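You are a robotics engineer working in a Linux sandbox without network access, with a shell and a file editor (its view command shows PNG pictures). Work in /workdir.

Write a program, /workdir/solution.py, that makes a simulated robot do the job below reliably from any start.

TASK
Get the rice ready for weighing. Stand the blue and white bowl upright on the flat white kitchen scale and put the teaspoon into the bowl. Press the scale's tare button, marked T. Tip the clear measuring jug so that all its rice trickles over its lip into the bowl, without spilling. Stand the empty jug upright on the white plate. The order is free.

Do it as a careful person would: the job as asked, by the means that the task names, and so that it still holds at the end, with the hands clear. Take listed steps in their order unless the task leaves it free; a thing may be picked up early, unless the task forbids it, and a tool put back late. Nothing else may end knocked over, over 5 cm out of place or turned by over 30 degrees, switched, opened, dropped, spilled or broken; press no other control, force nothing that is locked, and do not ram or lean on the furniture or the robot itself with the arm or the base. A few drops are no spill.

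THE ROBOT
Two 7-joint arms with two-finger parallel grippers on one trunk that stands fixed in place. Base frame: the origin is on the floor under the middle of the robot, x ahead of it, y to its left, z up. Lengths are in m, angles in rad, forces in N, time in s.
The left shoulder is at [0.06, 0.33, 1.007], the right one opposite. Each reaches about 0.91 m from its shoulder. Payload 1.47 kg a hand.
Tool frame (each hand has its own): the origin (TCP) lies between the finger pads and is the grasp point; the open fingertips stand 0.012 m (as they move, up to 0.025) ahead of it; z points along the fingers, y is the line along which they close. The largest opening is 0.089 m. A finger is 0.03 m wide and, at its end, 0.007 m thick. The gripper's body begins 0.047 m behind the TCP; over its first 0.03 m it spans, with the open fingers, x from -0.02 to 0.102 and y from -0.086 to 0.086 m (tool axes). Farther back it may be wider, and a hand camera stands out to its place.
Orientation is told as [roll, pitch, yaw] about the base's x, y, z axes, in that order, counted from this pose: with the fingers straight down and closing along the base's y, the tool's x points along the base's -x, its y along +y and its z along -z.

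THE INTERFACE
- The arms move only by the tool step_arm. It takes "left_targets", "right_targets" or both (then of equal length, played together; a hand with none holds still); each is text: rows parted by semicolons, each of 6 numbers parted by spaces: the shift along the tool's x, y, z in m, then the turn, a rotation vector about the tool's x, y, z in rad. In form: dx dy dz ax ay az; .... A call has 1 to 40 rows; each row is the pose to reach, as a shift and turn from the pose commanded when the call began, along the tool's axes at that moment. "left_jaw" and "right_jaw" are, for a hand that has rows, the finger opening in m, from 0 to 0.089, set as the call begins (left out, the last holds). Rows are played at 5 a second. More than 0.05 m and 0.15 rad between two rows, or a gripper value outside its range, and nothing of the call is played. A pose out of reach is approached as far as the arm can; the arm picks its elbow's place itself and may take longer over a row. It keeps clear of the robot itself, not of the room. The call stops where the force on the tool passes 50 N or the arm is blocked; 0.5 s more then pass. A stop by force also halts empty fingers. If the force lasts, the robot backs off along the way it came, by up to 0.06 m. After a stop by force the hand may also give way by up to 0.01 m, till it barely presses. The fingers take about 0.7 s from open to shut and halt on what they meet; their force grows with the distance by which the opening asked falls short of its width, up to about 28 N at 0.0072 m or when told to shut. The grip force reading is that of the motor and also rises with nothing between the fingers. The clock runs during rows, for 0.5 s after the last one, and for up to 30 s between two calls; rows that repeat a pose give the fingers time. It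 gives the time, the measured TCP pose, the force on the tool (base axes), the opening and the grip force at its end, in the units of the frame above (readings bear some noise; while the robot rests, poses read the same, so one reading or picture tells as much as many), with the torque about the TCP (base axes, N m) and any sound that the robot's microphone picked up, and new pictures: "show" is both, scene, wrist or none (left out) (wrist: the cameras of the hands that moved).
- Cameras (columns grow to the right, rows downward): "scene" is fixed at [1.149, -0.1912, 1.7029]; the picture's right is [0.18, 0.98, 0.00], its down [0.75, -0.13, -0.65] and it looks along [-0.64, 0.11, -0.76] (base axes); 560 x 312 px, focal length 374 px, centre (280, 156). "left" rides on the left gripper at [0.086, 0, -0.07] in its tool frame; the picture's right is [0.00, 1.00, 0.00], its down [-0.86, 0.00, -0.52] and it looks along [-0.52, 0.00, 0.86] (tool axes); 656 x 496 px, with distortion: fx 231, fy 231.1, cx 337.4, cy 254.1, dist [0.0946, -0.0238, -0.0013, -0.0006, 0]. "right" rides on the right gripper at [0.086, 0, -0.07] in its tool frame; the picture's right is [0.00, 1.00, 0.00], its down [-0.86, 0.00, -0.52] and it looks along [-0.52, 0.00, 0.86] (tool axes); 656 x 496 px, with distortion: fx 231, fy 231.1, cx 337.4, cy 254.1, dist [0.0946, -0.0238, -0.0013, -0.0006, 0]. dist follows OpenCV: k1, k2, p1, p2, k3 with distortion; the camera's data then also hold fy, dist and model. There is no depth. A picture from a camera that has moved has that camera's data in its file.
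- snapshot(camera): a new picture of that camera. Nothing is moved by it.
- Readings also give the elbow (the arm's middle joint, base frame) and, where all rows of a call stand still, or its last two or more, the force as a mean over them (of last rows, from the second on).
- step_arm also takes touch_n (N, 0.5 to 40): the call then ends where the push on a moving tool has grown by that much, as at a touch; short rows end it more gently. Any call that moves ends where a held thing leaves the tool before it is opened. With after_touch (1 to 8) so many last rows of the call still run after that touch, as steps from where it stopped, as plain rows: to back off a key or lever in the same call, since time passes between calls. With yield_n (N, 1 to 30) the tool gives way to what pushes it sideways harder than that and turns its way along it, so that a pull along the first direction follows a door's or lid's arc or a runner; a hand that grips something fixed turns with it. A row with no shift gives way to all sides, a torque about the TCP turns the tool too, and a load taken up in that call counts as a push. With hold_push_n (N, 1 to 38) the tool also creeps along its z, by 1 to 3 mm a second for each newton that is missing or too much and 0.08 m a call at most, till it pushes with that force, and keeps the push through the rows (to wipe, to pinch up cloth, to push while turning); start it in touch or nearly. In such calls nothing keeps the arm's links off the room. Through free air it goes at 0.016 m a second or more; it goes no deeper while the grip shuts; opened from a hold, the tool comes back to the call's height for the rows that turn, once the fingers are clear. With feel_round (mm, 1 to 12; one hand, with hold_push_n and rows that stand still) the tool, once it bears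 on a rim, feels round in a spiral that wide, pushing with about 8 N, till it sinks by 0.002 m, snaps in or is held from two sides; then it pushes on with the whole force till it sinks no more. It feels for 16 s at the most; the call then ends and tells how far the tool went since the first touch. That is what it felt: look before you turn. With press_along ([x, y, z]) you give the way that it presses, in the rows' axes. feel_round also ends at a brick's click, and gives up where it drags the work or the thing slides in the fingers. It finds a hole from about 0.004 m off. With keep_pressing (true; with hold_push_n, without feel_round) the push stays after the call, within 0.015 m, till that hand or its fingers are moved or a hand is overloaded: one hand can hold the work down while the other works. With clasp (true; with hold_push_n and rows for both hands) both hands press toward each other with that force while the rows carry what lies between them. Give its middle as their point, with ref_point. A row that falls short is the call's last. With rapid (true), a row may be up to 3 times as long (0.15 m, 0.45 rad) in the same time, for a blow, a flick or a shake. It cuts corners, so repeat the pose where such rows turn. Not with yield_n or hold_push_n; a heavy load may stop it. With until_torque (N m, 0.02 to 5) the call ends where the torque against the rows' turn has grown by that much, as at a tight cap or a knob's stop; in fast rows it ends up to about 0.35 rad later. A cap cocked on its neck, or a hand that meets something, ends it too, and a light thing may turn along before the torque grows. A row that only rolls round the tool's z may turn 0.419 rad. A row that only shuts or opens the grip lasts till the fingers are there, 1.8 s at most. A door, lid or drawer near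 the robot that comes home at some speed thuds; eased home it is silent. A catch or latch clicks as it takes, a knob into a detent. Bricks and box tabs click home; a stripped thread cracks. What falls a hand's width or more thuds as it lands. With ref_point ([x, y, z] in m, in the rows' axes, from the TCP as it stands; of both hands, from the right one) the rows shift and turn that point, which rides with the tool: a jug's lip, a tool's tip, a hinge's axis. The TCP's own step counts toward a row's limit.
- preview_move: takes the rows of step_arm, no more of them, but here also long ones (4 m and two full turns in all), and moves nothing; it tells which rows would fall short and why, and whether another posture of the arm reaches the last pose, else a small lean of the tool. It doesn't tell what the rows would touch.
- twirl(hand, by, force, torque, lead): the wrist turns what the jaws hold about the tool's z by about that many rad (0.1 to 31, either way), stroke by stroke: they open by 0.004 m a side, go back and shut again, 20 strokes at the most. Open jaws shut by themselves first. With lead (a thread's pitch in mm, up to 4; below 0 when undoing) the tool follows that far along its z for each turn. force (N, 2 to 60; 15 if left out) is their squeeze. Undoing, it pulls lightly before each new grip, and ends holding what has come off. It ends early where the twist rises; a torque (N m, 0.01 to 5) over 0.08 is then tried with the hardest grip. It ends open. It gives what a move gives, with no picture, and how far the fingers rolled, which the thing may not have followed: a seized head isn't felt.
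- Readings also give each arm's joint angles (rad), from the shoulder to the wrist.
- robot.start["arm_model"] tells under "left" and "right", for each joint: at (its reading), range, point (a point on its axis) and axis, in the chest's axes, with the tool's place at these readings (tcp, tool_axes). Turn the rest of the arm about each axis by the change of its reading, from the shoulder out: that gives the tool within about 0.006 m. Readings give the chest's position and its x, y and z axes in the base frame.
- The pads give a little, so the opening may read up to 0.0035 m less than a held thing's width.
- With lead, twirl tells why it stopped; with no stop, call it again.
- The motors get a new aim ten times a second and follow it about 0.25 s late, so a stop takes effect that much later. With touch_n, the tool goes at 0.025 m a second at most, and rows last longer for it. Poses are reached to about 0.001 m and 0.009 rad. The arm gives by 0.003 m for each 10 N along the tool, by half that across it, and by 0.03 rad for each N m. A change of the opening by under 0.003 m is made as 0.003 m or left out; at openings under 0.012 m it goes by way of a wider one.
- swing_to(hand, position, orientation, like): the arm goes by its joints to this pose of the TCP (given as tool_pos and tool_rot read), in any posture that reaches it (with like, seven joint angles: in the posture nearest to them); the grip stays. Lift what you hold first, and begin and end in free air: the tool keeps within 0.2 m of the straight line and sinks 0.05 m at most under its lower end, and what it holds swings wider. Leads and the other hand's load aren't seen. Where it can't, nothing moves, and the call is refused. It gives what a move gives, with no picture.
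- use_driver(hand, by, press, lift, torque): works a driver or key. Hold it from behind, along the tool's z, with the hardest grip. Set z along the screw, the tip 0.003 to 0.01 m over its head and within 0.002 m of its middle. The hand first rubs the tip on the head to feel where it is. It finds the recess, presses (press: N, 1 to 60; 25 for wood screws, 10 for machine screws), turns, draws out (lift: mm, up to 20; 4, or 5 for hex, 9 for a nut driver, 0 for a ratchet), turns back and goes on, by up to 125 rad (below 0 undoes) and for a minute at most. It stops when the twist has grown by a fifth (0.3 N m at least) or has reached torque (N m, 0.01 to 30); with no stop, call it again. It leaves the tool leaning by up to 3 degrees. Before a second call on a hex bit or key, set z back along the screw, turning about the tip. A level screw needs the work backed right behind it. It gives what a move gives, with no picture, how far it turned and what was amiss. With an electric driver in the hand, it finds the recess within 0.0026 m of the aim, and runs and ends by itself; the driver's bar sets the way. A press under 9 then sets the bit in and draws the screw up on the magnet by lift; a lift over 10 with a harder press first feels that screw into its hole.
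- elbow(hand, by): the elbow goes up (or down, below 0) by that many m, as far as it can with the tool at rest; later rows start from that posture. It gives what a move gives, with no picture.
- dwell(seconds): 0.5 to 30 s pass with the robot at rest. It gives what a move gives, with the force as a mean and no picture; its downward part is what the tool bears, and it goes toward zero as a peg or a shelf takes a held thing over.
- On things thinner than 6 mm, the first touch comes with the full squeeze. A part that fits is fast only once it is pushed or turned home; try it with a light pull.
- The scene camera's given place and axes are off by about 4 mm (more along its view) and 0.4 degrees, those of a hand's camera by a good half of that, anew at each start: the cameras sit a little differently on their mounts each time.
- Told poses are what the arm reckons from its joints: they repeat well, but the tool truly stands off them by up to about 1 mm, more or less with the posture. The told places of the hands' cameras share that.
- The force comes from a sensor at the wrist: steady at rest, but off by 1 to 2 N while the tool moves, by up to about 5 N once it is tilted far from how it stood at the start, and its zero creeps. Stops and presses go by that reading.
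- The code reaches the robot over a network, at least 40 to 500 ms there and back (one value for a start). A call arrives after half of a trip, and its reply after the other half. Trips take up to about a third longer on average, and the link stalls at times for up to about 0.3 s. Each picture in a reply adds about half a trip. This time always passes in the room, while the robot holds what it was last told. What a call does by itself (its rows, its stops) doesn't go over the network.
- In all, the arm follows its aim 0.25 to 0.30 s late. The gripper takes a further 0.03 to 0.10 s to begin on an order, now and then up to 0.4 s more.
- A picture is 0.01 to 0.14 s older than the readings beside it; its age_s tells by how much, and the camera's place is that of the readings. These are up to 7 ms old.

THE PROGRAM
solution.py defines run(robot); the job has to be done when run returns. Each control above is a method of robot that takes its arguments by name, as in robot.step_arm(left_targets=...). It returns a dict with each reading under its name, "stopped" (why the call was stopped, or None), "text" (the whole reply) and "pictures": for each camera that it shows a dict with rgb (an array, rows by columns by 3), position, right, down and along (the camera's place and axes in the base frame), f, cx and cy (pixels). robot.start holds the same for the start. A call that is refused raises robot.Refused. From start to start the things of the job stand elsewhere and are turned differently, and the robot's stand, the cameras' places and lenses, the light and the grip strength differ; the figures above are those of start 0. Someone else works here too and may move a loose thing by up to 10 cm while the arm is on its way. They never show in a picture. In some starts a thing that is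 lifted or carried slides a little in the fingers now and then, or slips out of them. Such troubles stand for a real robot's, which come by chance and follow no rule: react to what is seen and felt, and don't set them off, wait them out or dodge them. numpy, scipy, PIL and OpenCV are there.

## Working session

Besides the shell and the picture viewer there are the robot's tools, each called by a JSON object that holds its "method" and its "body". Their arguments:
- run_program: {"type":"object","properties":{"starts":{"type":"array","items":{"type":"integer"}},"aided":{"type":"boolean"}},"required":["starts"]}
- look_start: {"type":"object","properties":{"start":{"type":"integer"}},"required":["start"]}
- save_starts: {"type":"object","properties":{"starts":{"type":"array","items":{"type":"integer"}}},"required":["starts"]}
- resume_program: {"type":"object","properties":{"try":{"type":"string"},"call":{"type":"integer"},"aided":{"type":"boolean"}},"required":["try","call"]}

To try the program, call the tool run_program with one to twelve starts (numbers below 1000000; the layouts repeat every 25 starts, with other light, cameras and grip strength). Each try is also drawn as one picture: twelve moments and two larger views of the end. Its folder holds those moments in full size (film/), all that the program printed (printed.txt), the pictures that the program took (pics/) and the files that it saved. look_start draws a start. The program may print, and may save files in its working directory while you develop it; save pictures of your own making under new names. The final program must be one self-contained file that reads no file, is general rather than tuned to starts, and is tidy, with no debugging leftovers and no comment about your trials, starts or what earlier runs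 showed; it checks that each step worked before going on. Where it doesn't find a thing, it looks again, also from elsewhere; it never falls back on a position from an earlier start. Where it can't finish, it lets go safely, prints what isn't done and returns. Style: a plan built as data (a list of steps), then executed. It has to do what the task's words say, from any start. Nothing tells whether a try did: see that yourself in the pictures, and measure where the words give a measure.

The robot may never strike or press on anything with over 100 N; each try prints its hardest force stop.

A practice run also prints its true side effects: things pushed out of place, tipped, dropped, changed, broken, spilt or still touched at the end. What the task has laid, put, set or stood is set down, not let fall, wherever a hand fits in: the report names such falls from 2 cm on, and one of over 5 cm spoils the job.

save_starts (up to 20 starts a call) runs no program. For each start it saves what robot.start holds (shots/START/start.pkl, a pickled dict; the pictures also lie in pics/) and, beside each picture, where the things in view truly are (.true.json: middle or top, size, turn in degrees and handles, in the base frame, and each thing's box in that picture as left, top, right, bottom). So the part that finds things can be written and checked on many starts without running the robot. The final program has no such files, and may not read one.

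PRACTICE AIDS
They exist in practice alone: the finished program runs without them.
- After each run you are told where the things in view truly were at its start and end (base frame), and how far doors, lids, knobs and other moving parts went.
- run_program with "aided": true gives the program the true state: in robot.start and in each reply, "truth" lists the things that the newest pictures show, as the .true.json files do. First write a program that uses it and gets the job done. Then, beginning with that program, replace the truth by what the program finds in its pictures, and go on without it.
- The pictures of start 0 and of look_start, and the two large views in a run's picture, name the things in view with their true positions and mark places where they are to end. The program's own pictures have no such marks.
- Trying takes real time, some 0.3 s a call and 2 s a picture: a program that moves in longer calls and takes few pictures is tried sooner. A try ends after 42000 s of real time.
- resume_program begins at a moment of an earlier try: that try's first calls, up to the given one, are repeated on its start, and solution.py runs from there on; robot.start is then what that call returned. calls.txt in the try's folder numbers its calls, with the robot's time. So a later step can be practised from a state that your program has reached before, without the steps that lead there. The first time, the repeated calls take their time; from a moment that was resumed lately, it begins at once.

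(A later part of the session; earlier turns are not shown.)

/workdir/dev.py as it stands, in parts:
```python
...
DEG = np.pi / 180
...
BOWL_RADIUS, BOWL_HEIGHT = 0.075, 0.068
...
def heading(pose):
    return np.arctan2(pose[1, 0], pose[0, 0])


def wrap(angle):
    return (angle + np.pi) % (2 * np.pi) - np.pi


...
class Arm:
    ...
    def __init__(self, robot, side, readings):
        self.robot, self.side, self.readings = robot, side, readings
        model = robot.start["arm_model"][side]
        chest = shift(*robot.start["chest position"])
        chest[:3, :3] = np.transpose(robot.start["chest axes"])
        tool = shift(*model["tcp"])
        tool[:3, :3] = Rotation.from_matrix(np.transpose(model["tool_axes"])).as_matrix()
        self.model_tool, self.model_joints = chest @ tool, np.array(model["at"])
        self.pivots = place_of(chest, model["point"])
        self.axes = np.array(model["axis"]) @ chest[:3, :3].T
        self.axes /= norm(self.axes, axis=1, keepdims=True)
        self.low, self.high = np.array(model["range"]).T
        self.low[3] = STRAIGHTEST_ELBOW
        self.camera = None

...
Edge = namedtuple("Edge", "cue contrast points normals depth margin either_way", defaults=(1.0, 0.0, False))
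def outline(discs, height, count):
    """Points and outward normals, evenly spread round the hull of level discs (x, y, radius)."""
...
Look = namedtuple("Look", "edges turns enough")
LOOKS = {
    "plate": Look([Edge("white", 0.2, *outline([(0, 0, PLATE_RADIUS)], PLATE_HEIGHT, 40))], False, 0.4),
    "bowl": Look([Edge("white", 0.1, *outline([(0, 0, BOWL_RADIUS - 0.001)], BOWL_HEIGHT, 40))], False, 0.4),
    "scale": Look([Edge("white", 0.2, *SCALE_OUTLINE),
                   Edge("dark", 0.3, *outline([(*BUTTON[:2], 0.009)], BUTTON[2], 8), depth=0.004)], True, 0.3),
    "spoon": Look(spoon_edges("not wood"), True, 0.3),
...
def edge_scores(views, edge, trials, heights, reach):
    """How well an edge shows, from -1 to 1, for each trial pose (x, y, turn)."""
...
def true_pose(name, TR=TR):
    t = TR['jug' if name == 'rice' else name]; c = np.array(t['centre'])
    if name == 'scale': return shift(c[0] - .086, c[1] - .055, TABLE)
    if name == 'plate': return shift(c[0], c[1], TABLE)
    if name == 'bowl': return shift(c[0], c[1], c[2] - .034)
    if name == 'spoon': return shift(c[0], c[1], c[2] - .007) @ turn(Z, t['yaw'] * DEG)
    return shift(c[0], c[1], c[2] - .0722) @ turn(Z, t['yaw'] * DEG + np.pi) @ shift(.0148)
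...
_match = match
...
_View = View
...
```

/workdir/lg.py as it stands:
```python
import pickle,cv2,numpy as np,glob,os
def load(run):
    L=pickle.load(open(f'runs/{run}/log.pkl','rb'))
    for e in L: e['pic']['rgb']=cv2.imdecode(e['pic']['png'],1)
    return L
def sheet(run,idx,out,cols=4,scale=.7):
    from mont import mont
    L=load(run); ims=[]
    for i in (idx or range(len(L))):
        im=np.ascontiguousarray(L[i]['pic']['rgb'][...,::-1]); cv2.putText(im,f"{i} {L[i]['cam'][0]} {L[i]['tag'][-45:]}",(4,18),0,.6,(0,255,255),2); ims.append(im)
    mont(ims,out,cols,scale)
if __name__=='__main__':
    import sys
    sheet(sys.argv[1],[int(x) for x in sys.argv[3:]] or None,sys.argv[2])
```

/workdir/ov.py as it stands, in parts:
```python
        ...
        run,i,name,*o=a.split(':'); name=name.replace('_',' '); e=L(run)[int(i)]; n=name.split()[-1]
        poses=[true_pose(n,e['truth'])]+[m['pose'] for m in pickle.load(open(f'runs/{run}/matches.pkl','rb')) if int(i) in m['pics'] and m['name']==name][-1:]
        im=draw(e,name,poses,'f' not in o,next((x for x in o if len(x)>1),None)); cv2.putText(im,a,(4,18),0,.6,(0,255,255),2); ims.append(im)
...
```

View /workdir/v/a.png

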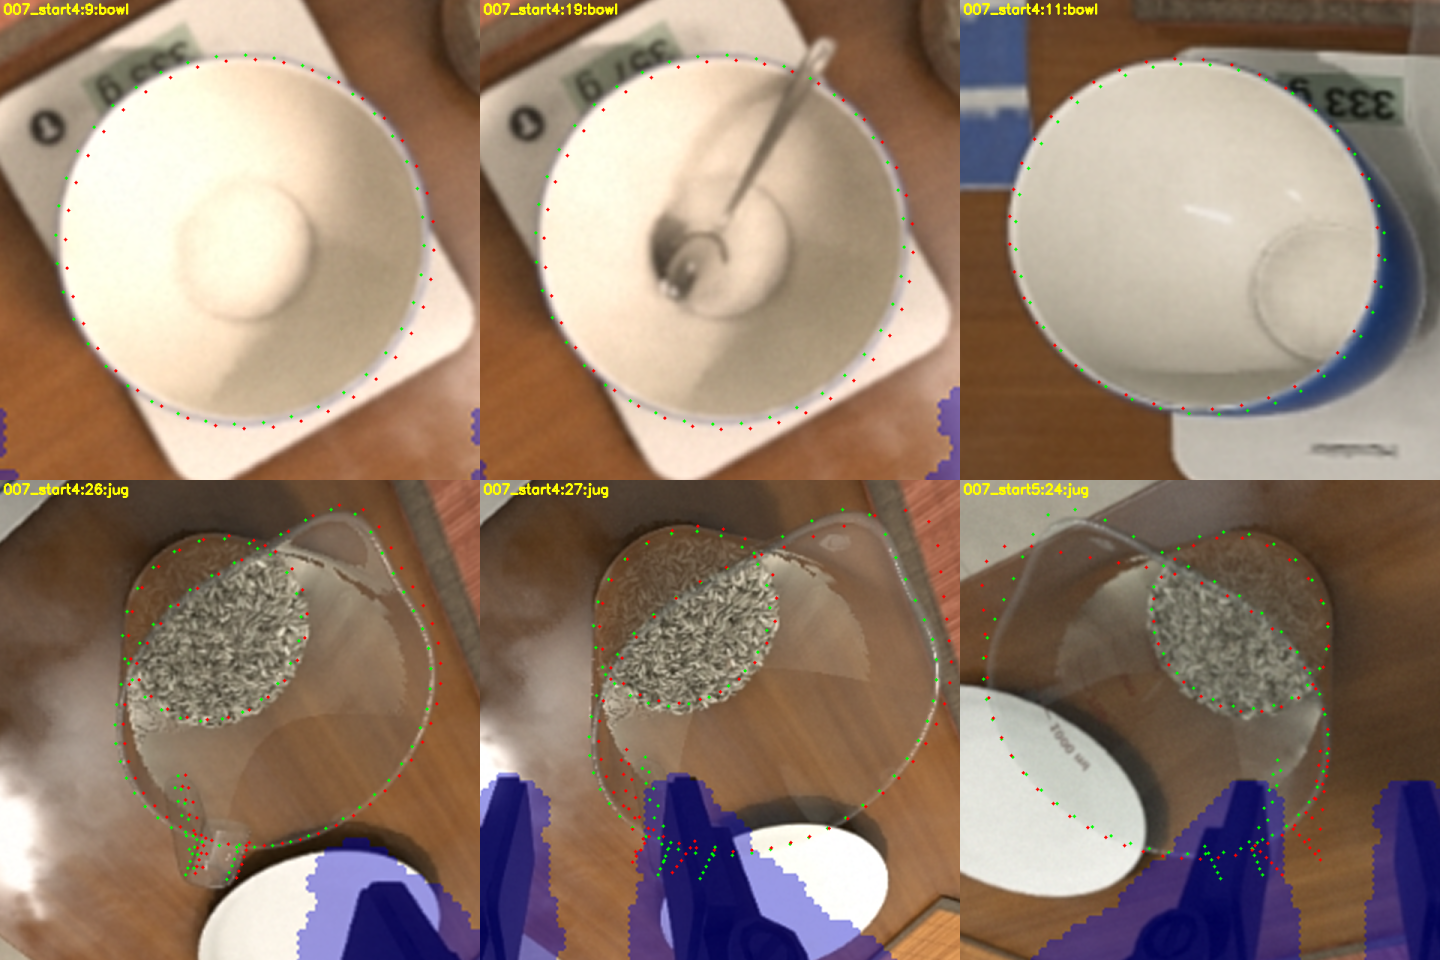

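```bash
cd /workdir; cat > ev.py <<'E'
"""ev.py names runs... : replay the logged matches with the present code"""
import sys,pickle,glob,os
import dev; from dev import *
from lg import load
print=dev._print
def mkview(e): return dev._View(e['pic'],e.get('origin',e['pic']['position']),e.get('balls',()))
class W(Watcher):
    def __init__(s,tr): s.where={n:true_pose(n,tr) for n in ('scale','plate') if n in tr}
def cases(names,runs):
    for run in runs:
        run=os.path.basename(run.rstrip('/'))
        if not os.path.exists(f'runs/{run}/matches.pkl'): continue
        L=load(run); seen=set()
        for m in pickle.load(open(f'runs/{run}/matches.pkl','rb')):
            if m['name'] not in names or (m['name'],*m['pics']) in seen: continue
            seen.add((m['name'],*m['pics']))
            es=[L[i] for i in m['pics']]; tr=es[-1]['truth']; n=m['name'].split()[-1]
            if ('jug' if n=='rice' else n) not in tr: continue
            yield run,m,es,true_pose(n,tr),partial(W(tr).floor,n)
def parts(vs,look,P,floor):
    tr=np.array([[*P[:2,3],heading(P)]]); return [round(float(edge_scores(vs,e,tr,floor(tr),.002)[0]),2) for e in look.edges]
def report(names,runs,looks=None,only='',show=True):
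    rows={}
    for run,m,es,T,floor in cases(names,runs):
        if only not in m['tag']: continue
        look=(looks or LOOKS)[m['name']]; vs=[mkview(e) for e in es]
        s,P=dev._match(vs,look,m['spans'],floor); o=(P[:3,3]-T[:3,3])*1e3
        tag=m['tag'].split('/'); key=(m['name'],tag[0]+'..'+'/'.join(tag[1:][-2:]),es[0]['cam'][0])
        rows.setdefault(key,[]).append((s,o[0],o[1],wrap(heading(P)-heading(T))/DEG*look.turns,f"{run}:{m['pics'][0]}",parts(vs,look,P,floor),P[:2,3].round(2)))
    for k,v in sorted(rows.items()):
        A=np.array([x[:4] for x in v]); ok=(np.hypot(A[:,1],A[:,2])<(35 if k[0]=='rice' else 12))&(np.abs(A[:,3])<15)
        msg=f'{k} n{len(v)}'
        if ok.any(): msg+=f' true {A[ok,0].min():.2f}-{A[ok,0].max():.2f} mean {A[ok,1:].mean(0).round(1)} sd {A[ok,1:].std(0).round(1)}'
        if (~ok).any(): i=np.argmax(np.where(ok,-9,A[:,0])); msg+=f' | false n{(~ok).sum()} max {A[i,0]:.2f} {v[i][4]} {v[i][5]} {v[i][6]}'
        print(msg)
    return rows
if __name__=='__main__': report(sys.argv[1].split(','),sys.argv[2:])
E
cat > t1.py <<'E'
from ev import *
runs=glob.glob('runs/007*')
rim=outline([(0, 0, BOWL_RADIUS - 0.001)], BOWL_HEIGHT, 40)
for nm,ed in [('signed',[Edge("white", 0.1, *rim)]),('uns',[Edge("white", 0.1, *rim,either_way=True)]),('uns.2',[Edge("white", 0.2, *rim,either_way=True)]),('both',[Edge("white", 0.1, *rim),Edge("white", 0.1, *rim,either_way=True)])]:
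    print(nm); report(['bowl'],runs,{'bowl':Look(ed,False,.4)})
E
python t1.py; sed -n 96,140p runs/007_start1/trace.txt | cut -c1-250 | grep -v 'travel p'
```

```text
signed
('bowl', 'look_at_bowl..locate', 'l') n4 true 0.33-0.49 mean [-2.5 -1.3  0. ] sd [1.1 0.7 0. ]
('bowl', 'look_at_bowl..locate/search', 'l') n2 true 0.71-0.82 mean [ 0.3 -0.3  0. ] sd [0.3 1.3 0. ]
('bowl', 'look_at_bowl..locate/search', 'r') n2 true 0.84-0.87 mean [2.3 0.2 0. ] sd [0.3 2.2 0. ]
('bowl', 'look_into_bowl..', 'l') n3 true 0.38-0.45 mean [-3.7 -1.6  0. ] sd [0.2 0.4 0. ] | false n1 max 0.37 007_start5:16 [0.37] [0.6  0.01]
('bowl', 'look_into_bowl..search', 'l') n2 true 0.69-0.82 mean [0. 0. 0.] sd [1.  0.5 0. ]
('bowl', 'look_into_bowl..search', 'r') n2 true 0.81-0.84 mean [2.3 0.2 0. ] sd [0.3 2.2 0. ]
('bowl', 'move_bowl..approach/make_sure', 'l') n8 true 0.83-0.92 mean [-0.6 -0.8  0. ] sd [0.8 0.5 0. ]
('bowl', 'move_bowl..locate', 'l') n4 true 0.87-0.91 mean [-0.3  0.1  0. ] sd [1.  0.7 0. ]
('bowl', 'pour..glance', 'l') n1 true 0.62-0.62 mean [-6.   0.8  0. ] sd [0. 0. 0.]
('bowl', 'pour..glance', 'r') n1 true 0.52-0.52 mean [4.5 3.3 0. ] sd [0. 0. 0.]
('bowl', 'survey..', 'l') n4 true 0.86-0.90 mean [-0.3  0.4  0. ] sd [1.6 0.4 0. ]
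('bowl', 'survey..', 'r') n4 | false n4 max 0.40 007_start4:1 [0.4] [ 0.57 -0.04]
('bowl', 'withdraw..', 'l') n1 true 0.77-0.77 mean [-3.   1.3  0. ] sd [0. 0. 0.]
('bowl', 'withdraw..', 'r') n1 true 0.76-0.76 mean [-1.5 -2.7  0. ] sd [0. 0. 0.]
uns
('bowl', 'look_at_bowl..locate', 'l') n4 true 0.56-0.58 mean [-1.2  0.5  0. ] sd [0.9 1.1 0. ]
('bowl', 'look_at_bowl..locate/search', 'l') n2 true 0.59-0.67 mean [-0.5  0.3  0. ] sd [0.5 0.3 0. ]
('bowl', 'look_at_bowl..locate/search', 'r') n2 true 0.66-0.72 mean [1.3 0.5 0. ] sd [0.7 1.5 0. ]
('bowl', 'look_into_bowl..', 'l') n3 true 0.54-0.55 mean [-1.7 -0.1  0. ] sd [0.9 1.  0. ]
('bowl', 'look_into_bowl..search', 'l') n2 true 0.53-0.61 mean [-1.   0.2  0. ] sd [0.  0.7 0. ]
('bowl', 'look_into_bowl..search', 'r') n2 true 0.67-0.69 mean [ 1.3 -0.8  0. ] sd [0.7 2.8 0. ]
('bowl', 'move_bowl..approach/make_sure', 'l') n8 true 0.60-0.76 mean [-0.5 -1.   0. ] sd [1.1 0.9 0. ]
('bowl', 'move_bowl..locate', 'l') n4 true 0.71-0.74 mean [-0.4  0.4  0. ] sd [1.3 1.  0. ]
('bowl', 'pour..glance', 'l') n1 true 0.45-0.45 mean [-4.   1.8  0. ] sd [0. 0. 0.]
('bowl', 'pour..glance', 'r') n1 true 0.36-0.36 mean [2.  0.8 0. ] sd [0. 0. 0.]
('bowl', 'survey..', 'l') n4 true 0.71-0.73 mean [0.  0.4 0. ] sd [0.9 0.5 0. ]
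('bowl', 'survey..', 'r') n4 | false n4 max 0.35 007_start0:1 [0.35] [ 0.3  -0.26]
('bowl', 'withdraw..', 'l') n1 true 0.56-0.56 mean [-4.   1.8  0. ] sd [0. 0. 0.]
('bowl', 'withdraw..', 'r') n1 true 0.60-0.60 mean [-3.  -2.7  0. ] sd [0. 0. 0.]
uns.2
('bowl', 'look_at_bowl..locate', 'l') n4 true 0.49-0.52 mean [-1.1  0.2  0. ] sd [0.9 1.1 0. ]
('bowl', 'look_at_bowl..locate/search', 'l') n2 true 0.55-0.66 mean [-0.5  0.3  0. ] sd [0.5 0.3 0. ]
('bowl', 'look_at_bowl..locate/search', 'r') n2 true 0.64-0.69 mean [1.3 0.7 0. ] sd [0.7 1.7 0. ]
('bowl', 'look_into_bowl..', 'l') n3 true 0.48-0.49 mean [-1.5 -0.1  0. ] sd [1.1 1.  0. ]
('bowl', 'look_into_bowl..search', 'l') n2 true 0.50-0.61 mean [-0.5  0.2  0. ] sd [0.5 0.2 0. ]
('bowl', 'look_into_bowl..search', 'r') n2 true 0.64-0.65 mean [ 1.3 -0.8  0. ] sd [0.7 2.8 0. ]
('bowl', 'move_bowl..approach/make_sure', 'l') n8 true 0.59-0.72 mean [-0.7 -0.8  0. ] sd [1.  0.6 0. ]
('bowl', 'move_bowl..locate', 'l') n4 true 0.69-0.71 mean [-0.3  0.4  0. ] sd [1.  0.7 0. ]
('bowl', 'pour..glance', 'l') n1 true 0.43-0.43 mean [-4.   1.8  0. ] sd [0. 0. 0.]
('bowl', 'pour..glance', 'r') n1 true 0.32-0.32 mean [2.  0.8 0. ] sd [0. 0. 0.]
('bowl', 'survey..', 'l') n4 true 0.67-0.72 mean [-0.3  0.4  0. ] sd [1.3 0.4 0. ]
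('bowl', 'survey..', 'r') n4 | false n4 max 0.28 007_start0:1 [0.28] [ 0.3  -0.26]
('bowl', 'withdraw..', 'l') n1 true 0.55-0.55 mean [-4.   1.8  0. ] sd [0. 0. 0.]
('bowl', 'withdraw..', 'r') n1 true 0.60-0.60 mean [-3.  -2.7  0. ] sd [0. 0. 0.]
both
('bowl', 'look_at_bowl..locate', 'l') n4 true 0.37-0.50 mean [-2.1 -1.   0. ] sd [0.9 0.9 0. ]
('bowl', 'look_at_bowl..locate/search', 'l') n2 true 0.62-0.70 mean [-0.5  0.3  0. ] sd [0.5 0.3 0. ]
('bowl', 'look_at_bowl..locate/search', 'r') n2 true 0.70-0.76 mean [1.8 0.7 0. ] sd [0.2 1.7 0. ]
('bowl', 'look_into_bowl..', 'l') n3 true 0.38-0.46 mean [-2.8 -1.1  0. ] sd [1.  0.7 0. ]
('bowl', 'look_into_bowl..search', 'l') n2 true 0.57-0.66 mean [-0.5  1.   0. ] sd [0.5 0.  0. ]
('bowl', 'look_into_bowl..search', 'r') n2 true 0.70-0.72 mean [ 1.3 -0.8  0. ] sd [0.7 2.8 0. ]
('bowl', 'move_bowl..approach/make_sure', 'l') n8 true 0.66-0.79 mean [-0.5 -0.9  0. ] sd [1.1 1.  0. ]
('bowl', 'move_bowl..locate', 'l') n4 true 0.76-0.78 mean [-0.6  0.4  0. ] sd [1.1 1.  0. ]
('bowl', 'pour..glance', 'l') n1 true 0.48-0.48 mean [-4.   1.8  0. ] sd [0. 0. 0.]
('bowl', 'pour..glance', 'r') n1 true 0.34-0.34 mean [1.5 0.8 0. ] sd [0. 0. 0.]
('bowl', 'survey..', 'l') n4 true 0.75-0.77 mean [0.  0.3 0. ] sd [0.9 0.6 0. ]
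('bowl', 'survey..', 'r') n4 | false n4 max 0.30 007_start5:1 [0.32, 0.3] [ 0.56 -0.03]
('bowl', 'withdraw..', 'l') n1 true 0.61-0.61 mean [-4.   1.8  0. ] sd [0. 0. 0.]
('bowl', 'withdraw..', 'r') n1 true 0.64-0.64 mean [-3.  -2.7  0. ] sd [0. 0. 0.]
130.6 r pour/take_jug/carry/move p[0.5922, -0.1006, 0.9791] f[1.1, 0.2, -3.7] m[0.05, 0.43, 0.1] g0.0097 q[0.2, 0.13, -0.04, 2.21, 1.74, 0.9, -2.33]  jug [0.669, -0.126, 0.962] y157.0 t0 inhand [-0.015  0.08   0.016]
133.8 r pour/carry/move p[0.4425, 0.0878, 0.9693] f[0.7, 0.3, -3.9] m[0.0, 0.42, 0.07] g0.0097 q[0.46, 0.04, 0.22, 2.32, 2.04, 0.68, -2.45]  jug [0.523, 0.079, 0.952] y169.0 t1 inhand [-0.015  0.08   0.017]
   pic 23 left pour/glance 
   pic 24 right pour/glance 
   match bowl 0.62 [0.62] cpu 0.0 at [0.645 0.062 0.778] 0 ERR [-6.   0.8  0. ] 0.0
   match bowl 0.52 [0.52] cpu 0.0 at [0.656 0.064 0.778] 0 ERR [4.5 3.3 0. ] 0.0
138.9 r pour/carry/move p[0.5162, 0.0725, 1.0348] f[0.2, 0.8, -3.3] m[-0.19, -0.03, 0.02] g0.0097 q[0.28, 0.3, 0.09, 1.93, 1.55, 1.25, -1.02]  jug [0.532, 0.077, 0.954] y170.0 t68 inhand [-0.015  0.079  0.017]
147.6 r pour/carry/move p[0.5922, 0.0601, 1.0404] f[0.4, 0.6, -3.3] m[-0.21, -0.19, 0.05] g0.0097 q[0.19, 0.59, 0.09, 1.59, 1.55, 1.45, -0.55]  jug [0.571, 0.07, 0.961] y-8.0 t94 inhand [-0.015  0.08   0.016]
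153.1 r pour/carry/move p[0.6406, 0.0521, 1.0469] f[0.8, 0.9, -1.2] m[-0.15, -0.11, 0.11] g0.0097 q[0.18, 0.77, 0.07, 1.35, 1.6, 1.53, -0.23]  jug [0.599, 0.065, 0.977] y-9.0 t110 inhand [-0.015  0.079  0.016]
155.9 r pour/carry/move p[0.6761, 0.0454, 1.0431] f[1.0, 0.5, -1.0] m[-0.13, -0.14, 0.14] g0.0097 q[0.14, 0.91, 0.1, 1.17, 1.64, 1.55, -0.0]  jug [0.621, 0.062, 0.983] y-10.0 t122 inhand [-0.015  0.08   0.017]
158.1 r pour/wait p[0.6758, 0.0456, 1.0431] f[1.1, 0.5, -1.2] m[-0.11, -0.13, 0.14] g0.0097 q[0.14, 0.91, 0.1, 1.17, 1.64, 1.55, -0.0]  
163.7 r pour/carry/move p[0.4408, 0.0861, 0.9687] f[0.7, 0.6, -1.1] m[-0.1, 0.19, 0.07] g0.0097 q[0.44, 0.04, 0.23, 2.33, 2.03, 0.7, -2.46]  jug [0.521, 0.079, 0.952] y170.0 t0 inhand [-0.014  0.079  0.017]
167.0 r pour/carry/move p[0.5912, -0.101, 0.9807] f[1.0, 0.8, -1.0] m[-0.08, 0.21, 0.06] g0.0097 q[0.18, 0.12, -0.01, 2.22, 1.75, 0.88, -2.32]  jug [0.668, -0.127, 0.964] y157.0 t0 inhand [-0.015  0.08   0.017]
   pic 25 right look_at_rice 
   match rice 0.19 NO [0.19] cpu 0.0 at [ 0.693 -0.111  0.892] 0 ERR [11.7 21.5  0.7] 0.0
   pic 26 left look_at_rice 
   match rice 0.75 [0.75] cpu 0.0 at [0.667 0.045 0.778] 0 ERR [ -15.1  178.1 -113.8] 0.0
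170.7 r move_jug/carry/move p[0.5951, -0.3423, 0.9801] f[1.2, 0.6, -1.3] m[-0.02, 0.21, 0.08] g0.0097 q[-0.14, 0.16, -0.28, 2.17, 1.45, 1.25, -2.31]  jug [0.668, -0.377, 0.963] y150.0 t0 inhand [-0.015  0.079  0.017]
   pic 27 left move_jug/glance 
   pic 28 right move_jug/glance 
   match plate 0.08 NO [0.08] cpu 0.0 at [ 0.568 -0.234  0.76 ] 0 ERR [-111.   145.5    0. ] 0.0
   match plate 0.36 NO [0.36] cpu 0.0 at [ 0.682 -0.381  0.76 ] 0 ERR [ 2.5 -1.   0. ] 0.0
   pic 29 scene move_jug/glance/scene_view 
   match plate 0.68 [0.68] cpu 0.0 at [ 0.697 -0.377  0.76 ] 0 ERR [18.  3.  0.] 0.0 WRONG
173.6 r move_jug/carry/move p[0.6094, -0.3369, 0.8902] f[1.2, 0.6, -1.0] m[-0.05, 0.22, 0.08] g0.0097 q[-0.11, 0.4, -0.3, 2.13, 1.58, 1.27, -2.5]  jug [0.683, -0.372, 0.873] y150.0 t0 inhand [-0.015  0.08   0.017]
   pic 30 right move_jug 
176.5 r move_jug/set_down/feel p[0.6099, -0.337, 0.8549] f[1.2, 0.3, 0.2] m[-0.07, 0.15, 0.07] g0.0097 q[-0.12, 0.48, -0.29, 2.11, 1.62, 1.28, -2.58] ["stopped in row 10 (right hand): the force on the tool changed by as much as was asked; the command
178.1 r move_jug/set_down/let_go/set_jaw p[0.61, -0.3369, 0.8549] f[1.1, 0.2, 0.2] m[-0.06, 0.08, 0.09] g0.03 q[-0.12, 0.48, -0.29, 2.11, 1.62, 1.28, -2.57]  
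180.2 r move_jug/set_down/let_go/move p[0.5706, -0.3964, 0.8807] f[1.2, 0.3, 0.3] m[-0.06, 0.08, 0.1] g0.03 q[-0.22, 0.41, -0.36, 2.15, 1.48, 1.38, -2.55]  
   pic 31 right move_jug 
182.3 r look_at_jug/locate_jug/view_from_above/travel/rise/move p[0.5696, -0.3963, 1.0199] f[0.9, 0.5, 0.4] m[-0.09, 0.07, 0.05] g0.03 q[-0.19, 0.11, -0.38, 2.13, 1.33, 1.38, -2.23]  
184.0 r look_at_jug/locate_jug/view_from_above/travel/set_jaw p[0.5698, -0.3966, 1.0198] f[0.9, 0.4, 0.4] m[-0.09, 0.07, 0.05] g0.0888 q[-0.19, 0.11, -0.38, 2.13, 1.33, 1.38, -2.23]  
   pic 32 right look_at_jug/locate_jug/view_from_above 
   pic 33 right look_at_jug/locate_jug/view_from_above 
   match empty jug 0.31 [0.45, 0.26] cpu 1.2 at [ 0.696 -0.379  0.766] -25 ERR [ 0.2  0.4 -0.3] 5.4
   pic 34 left withdraw/overview 
   pic 35 right withdraw/overview 
   match bowl 0.77 [0.77] cpu 0.0 at [0.648 0.062 0.778] 0 ERR [-3.   1.3  0. ] 0.0
   match bowl 0.76 [0.76] cpu 0.0 at [0.65  0.058 0.778] 0 ERR [-1.5 -2.7  0. ] 0.0
   match plate 0.08 NO [0.08] cpu 0.0 at [ 0.836 -0.233  0.76 ] 0 ERR [157.5 147.    0. ] 0.0
   match plate 0.80 [0.8] cpu 0.0 at [ 0.68 -0.38  0.76] 0 ERR [ 1.  -0.5  0. ] 0.0
```

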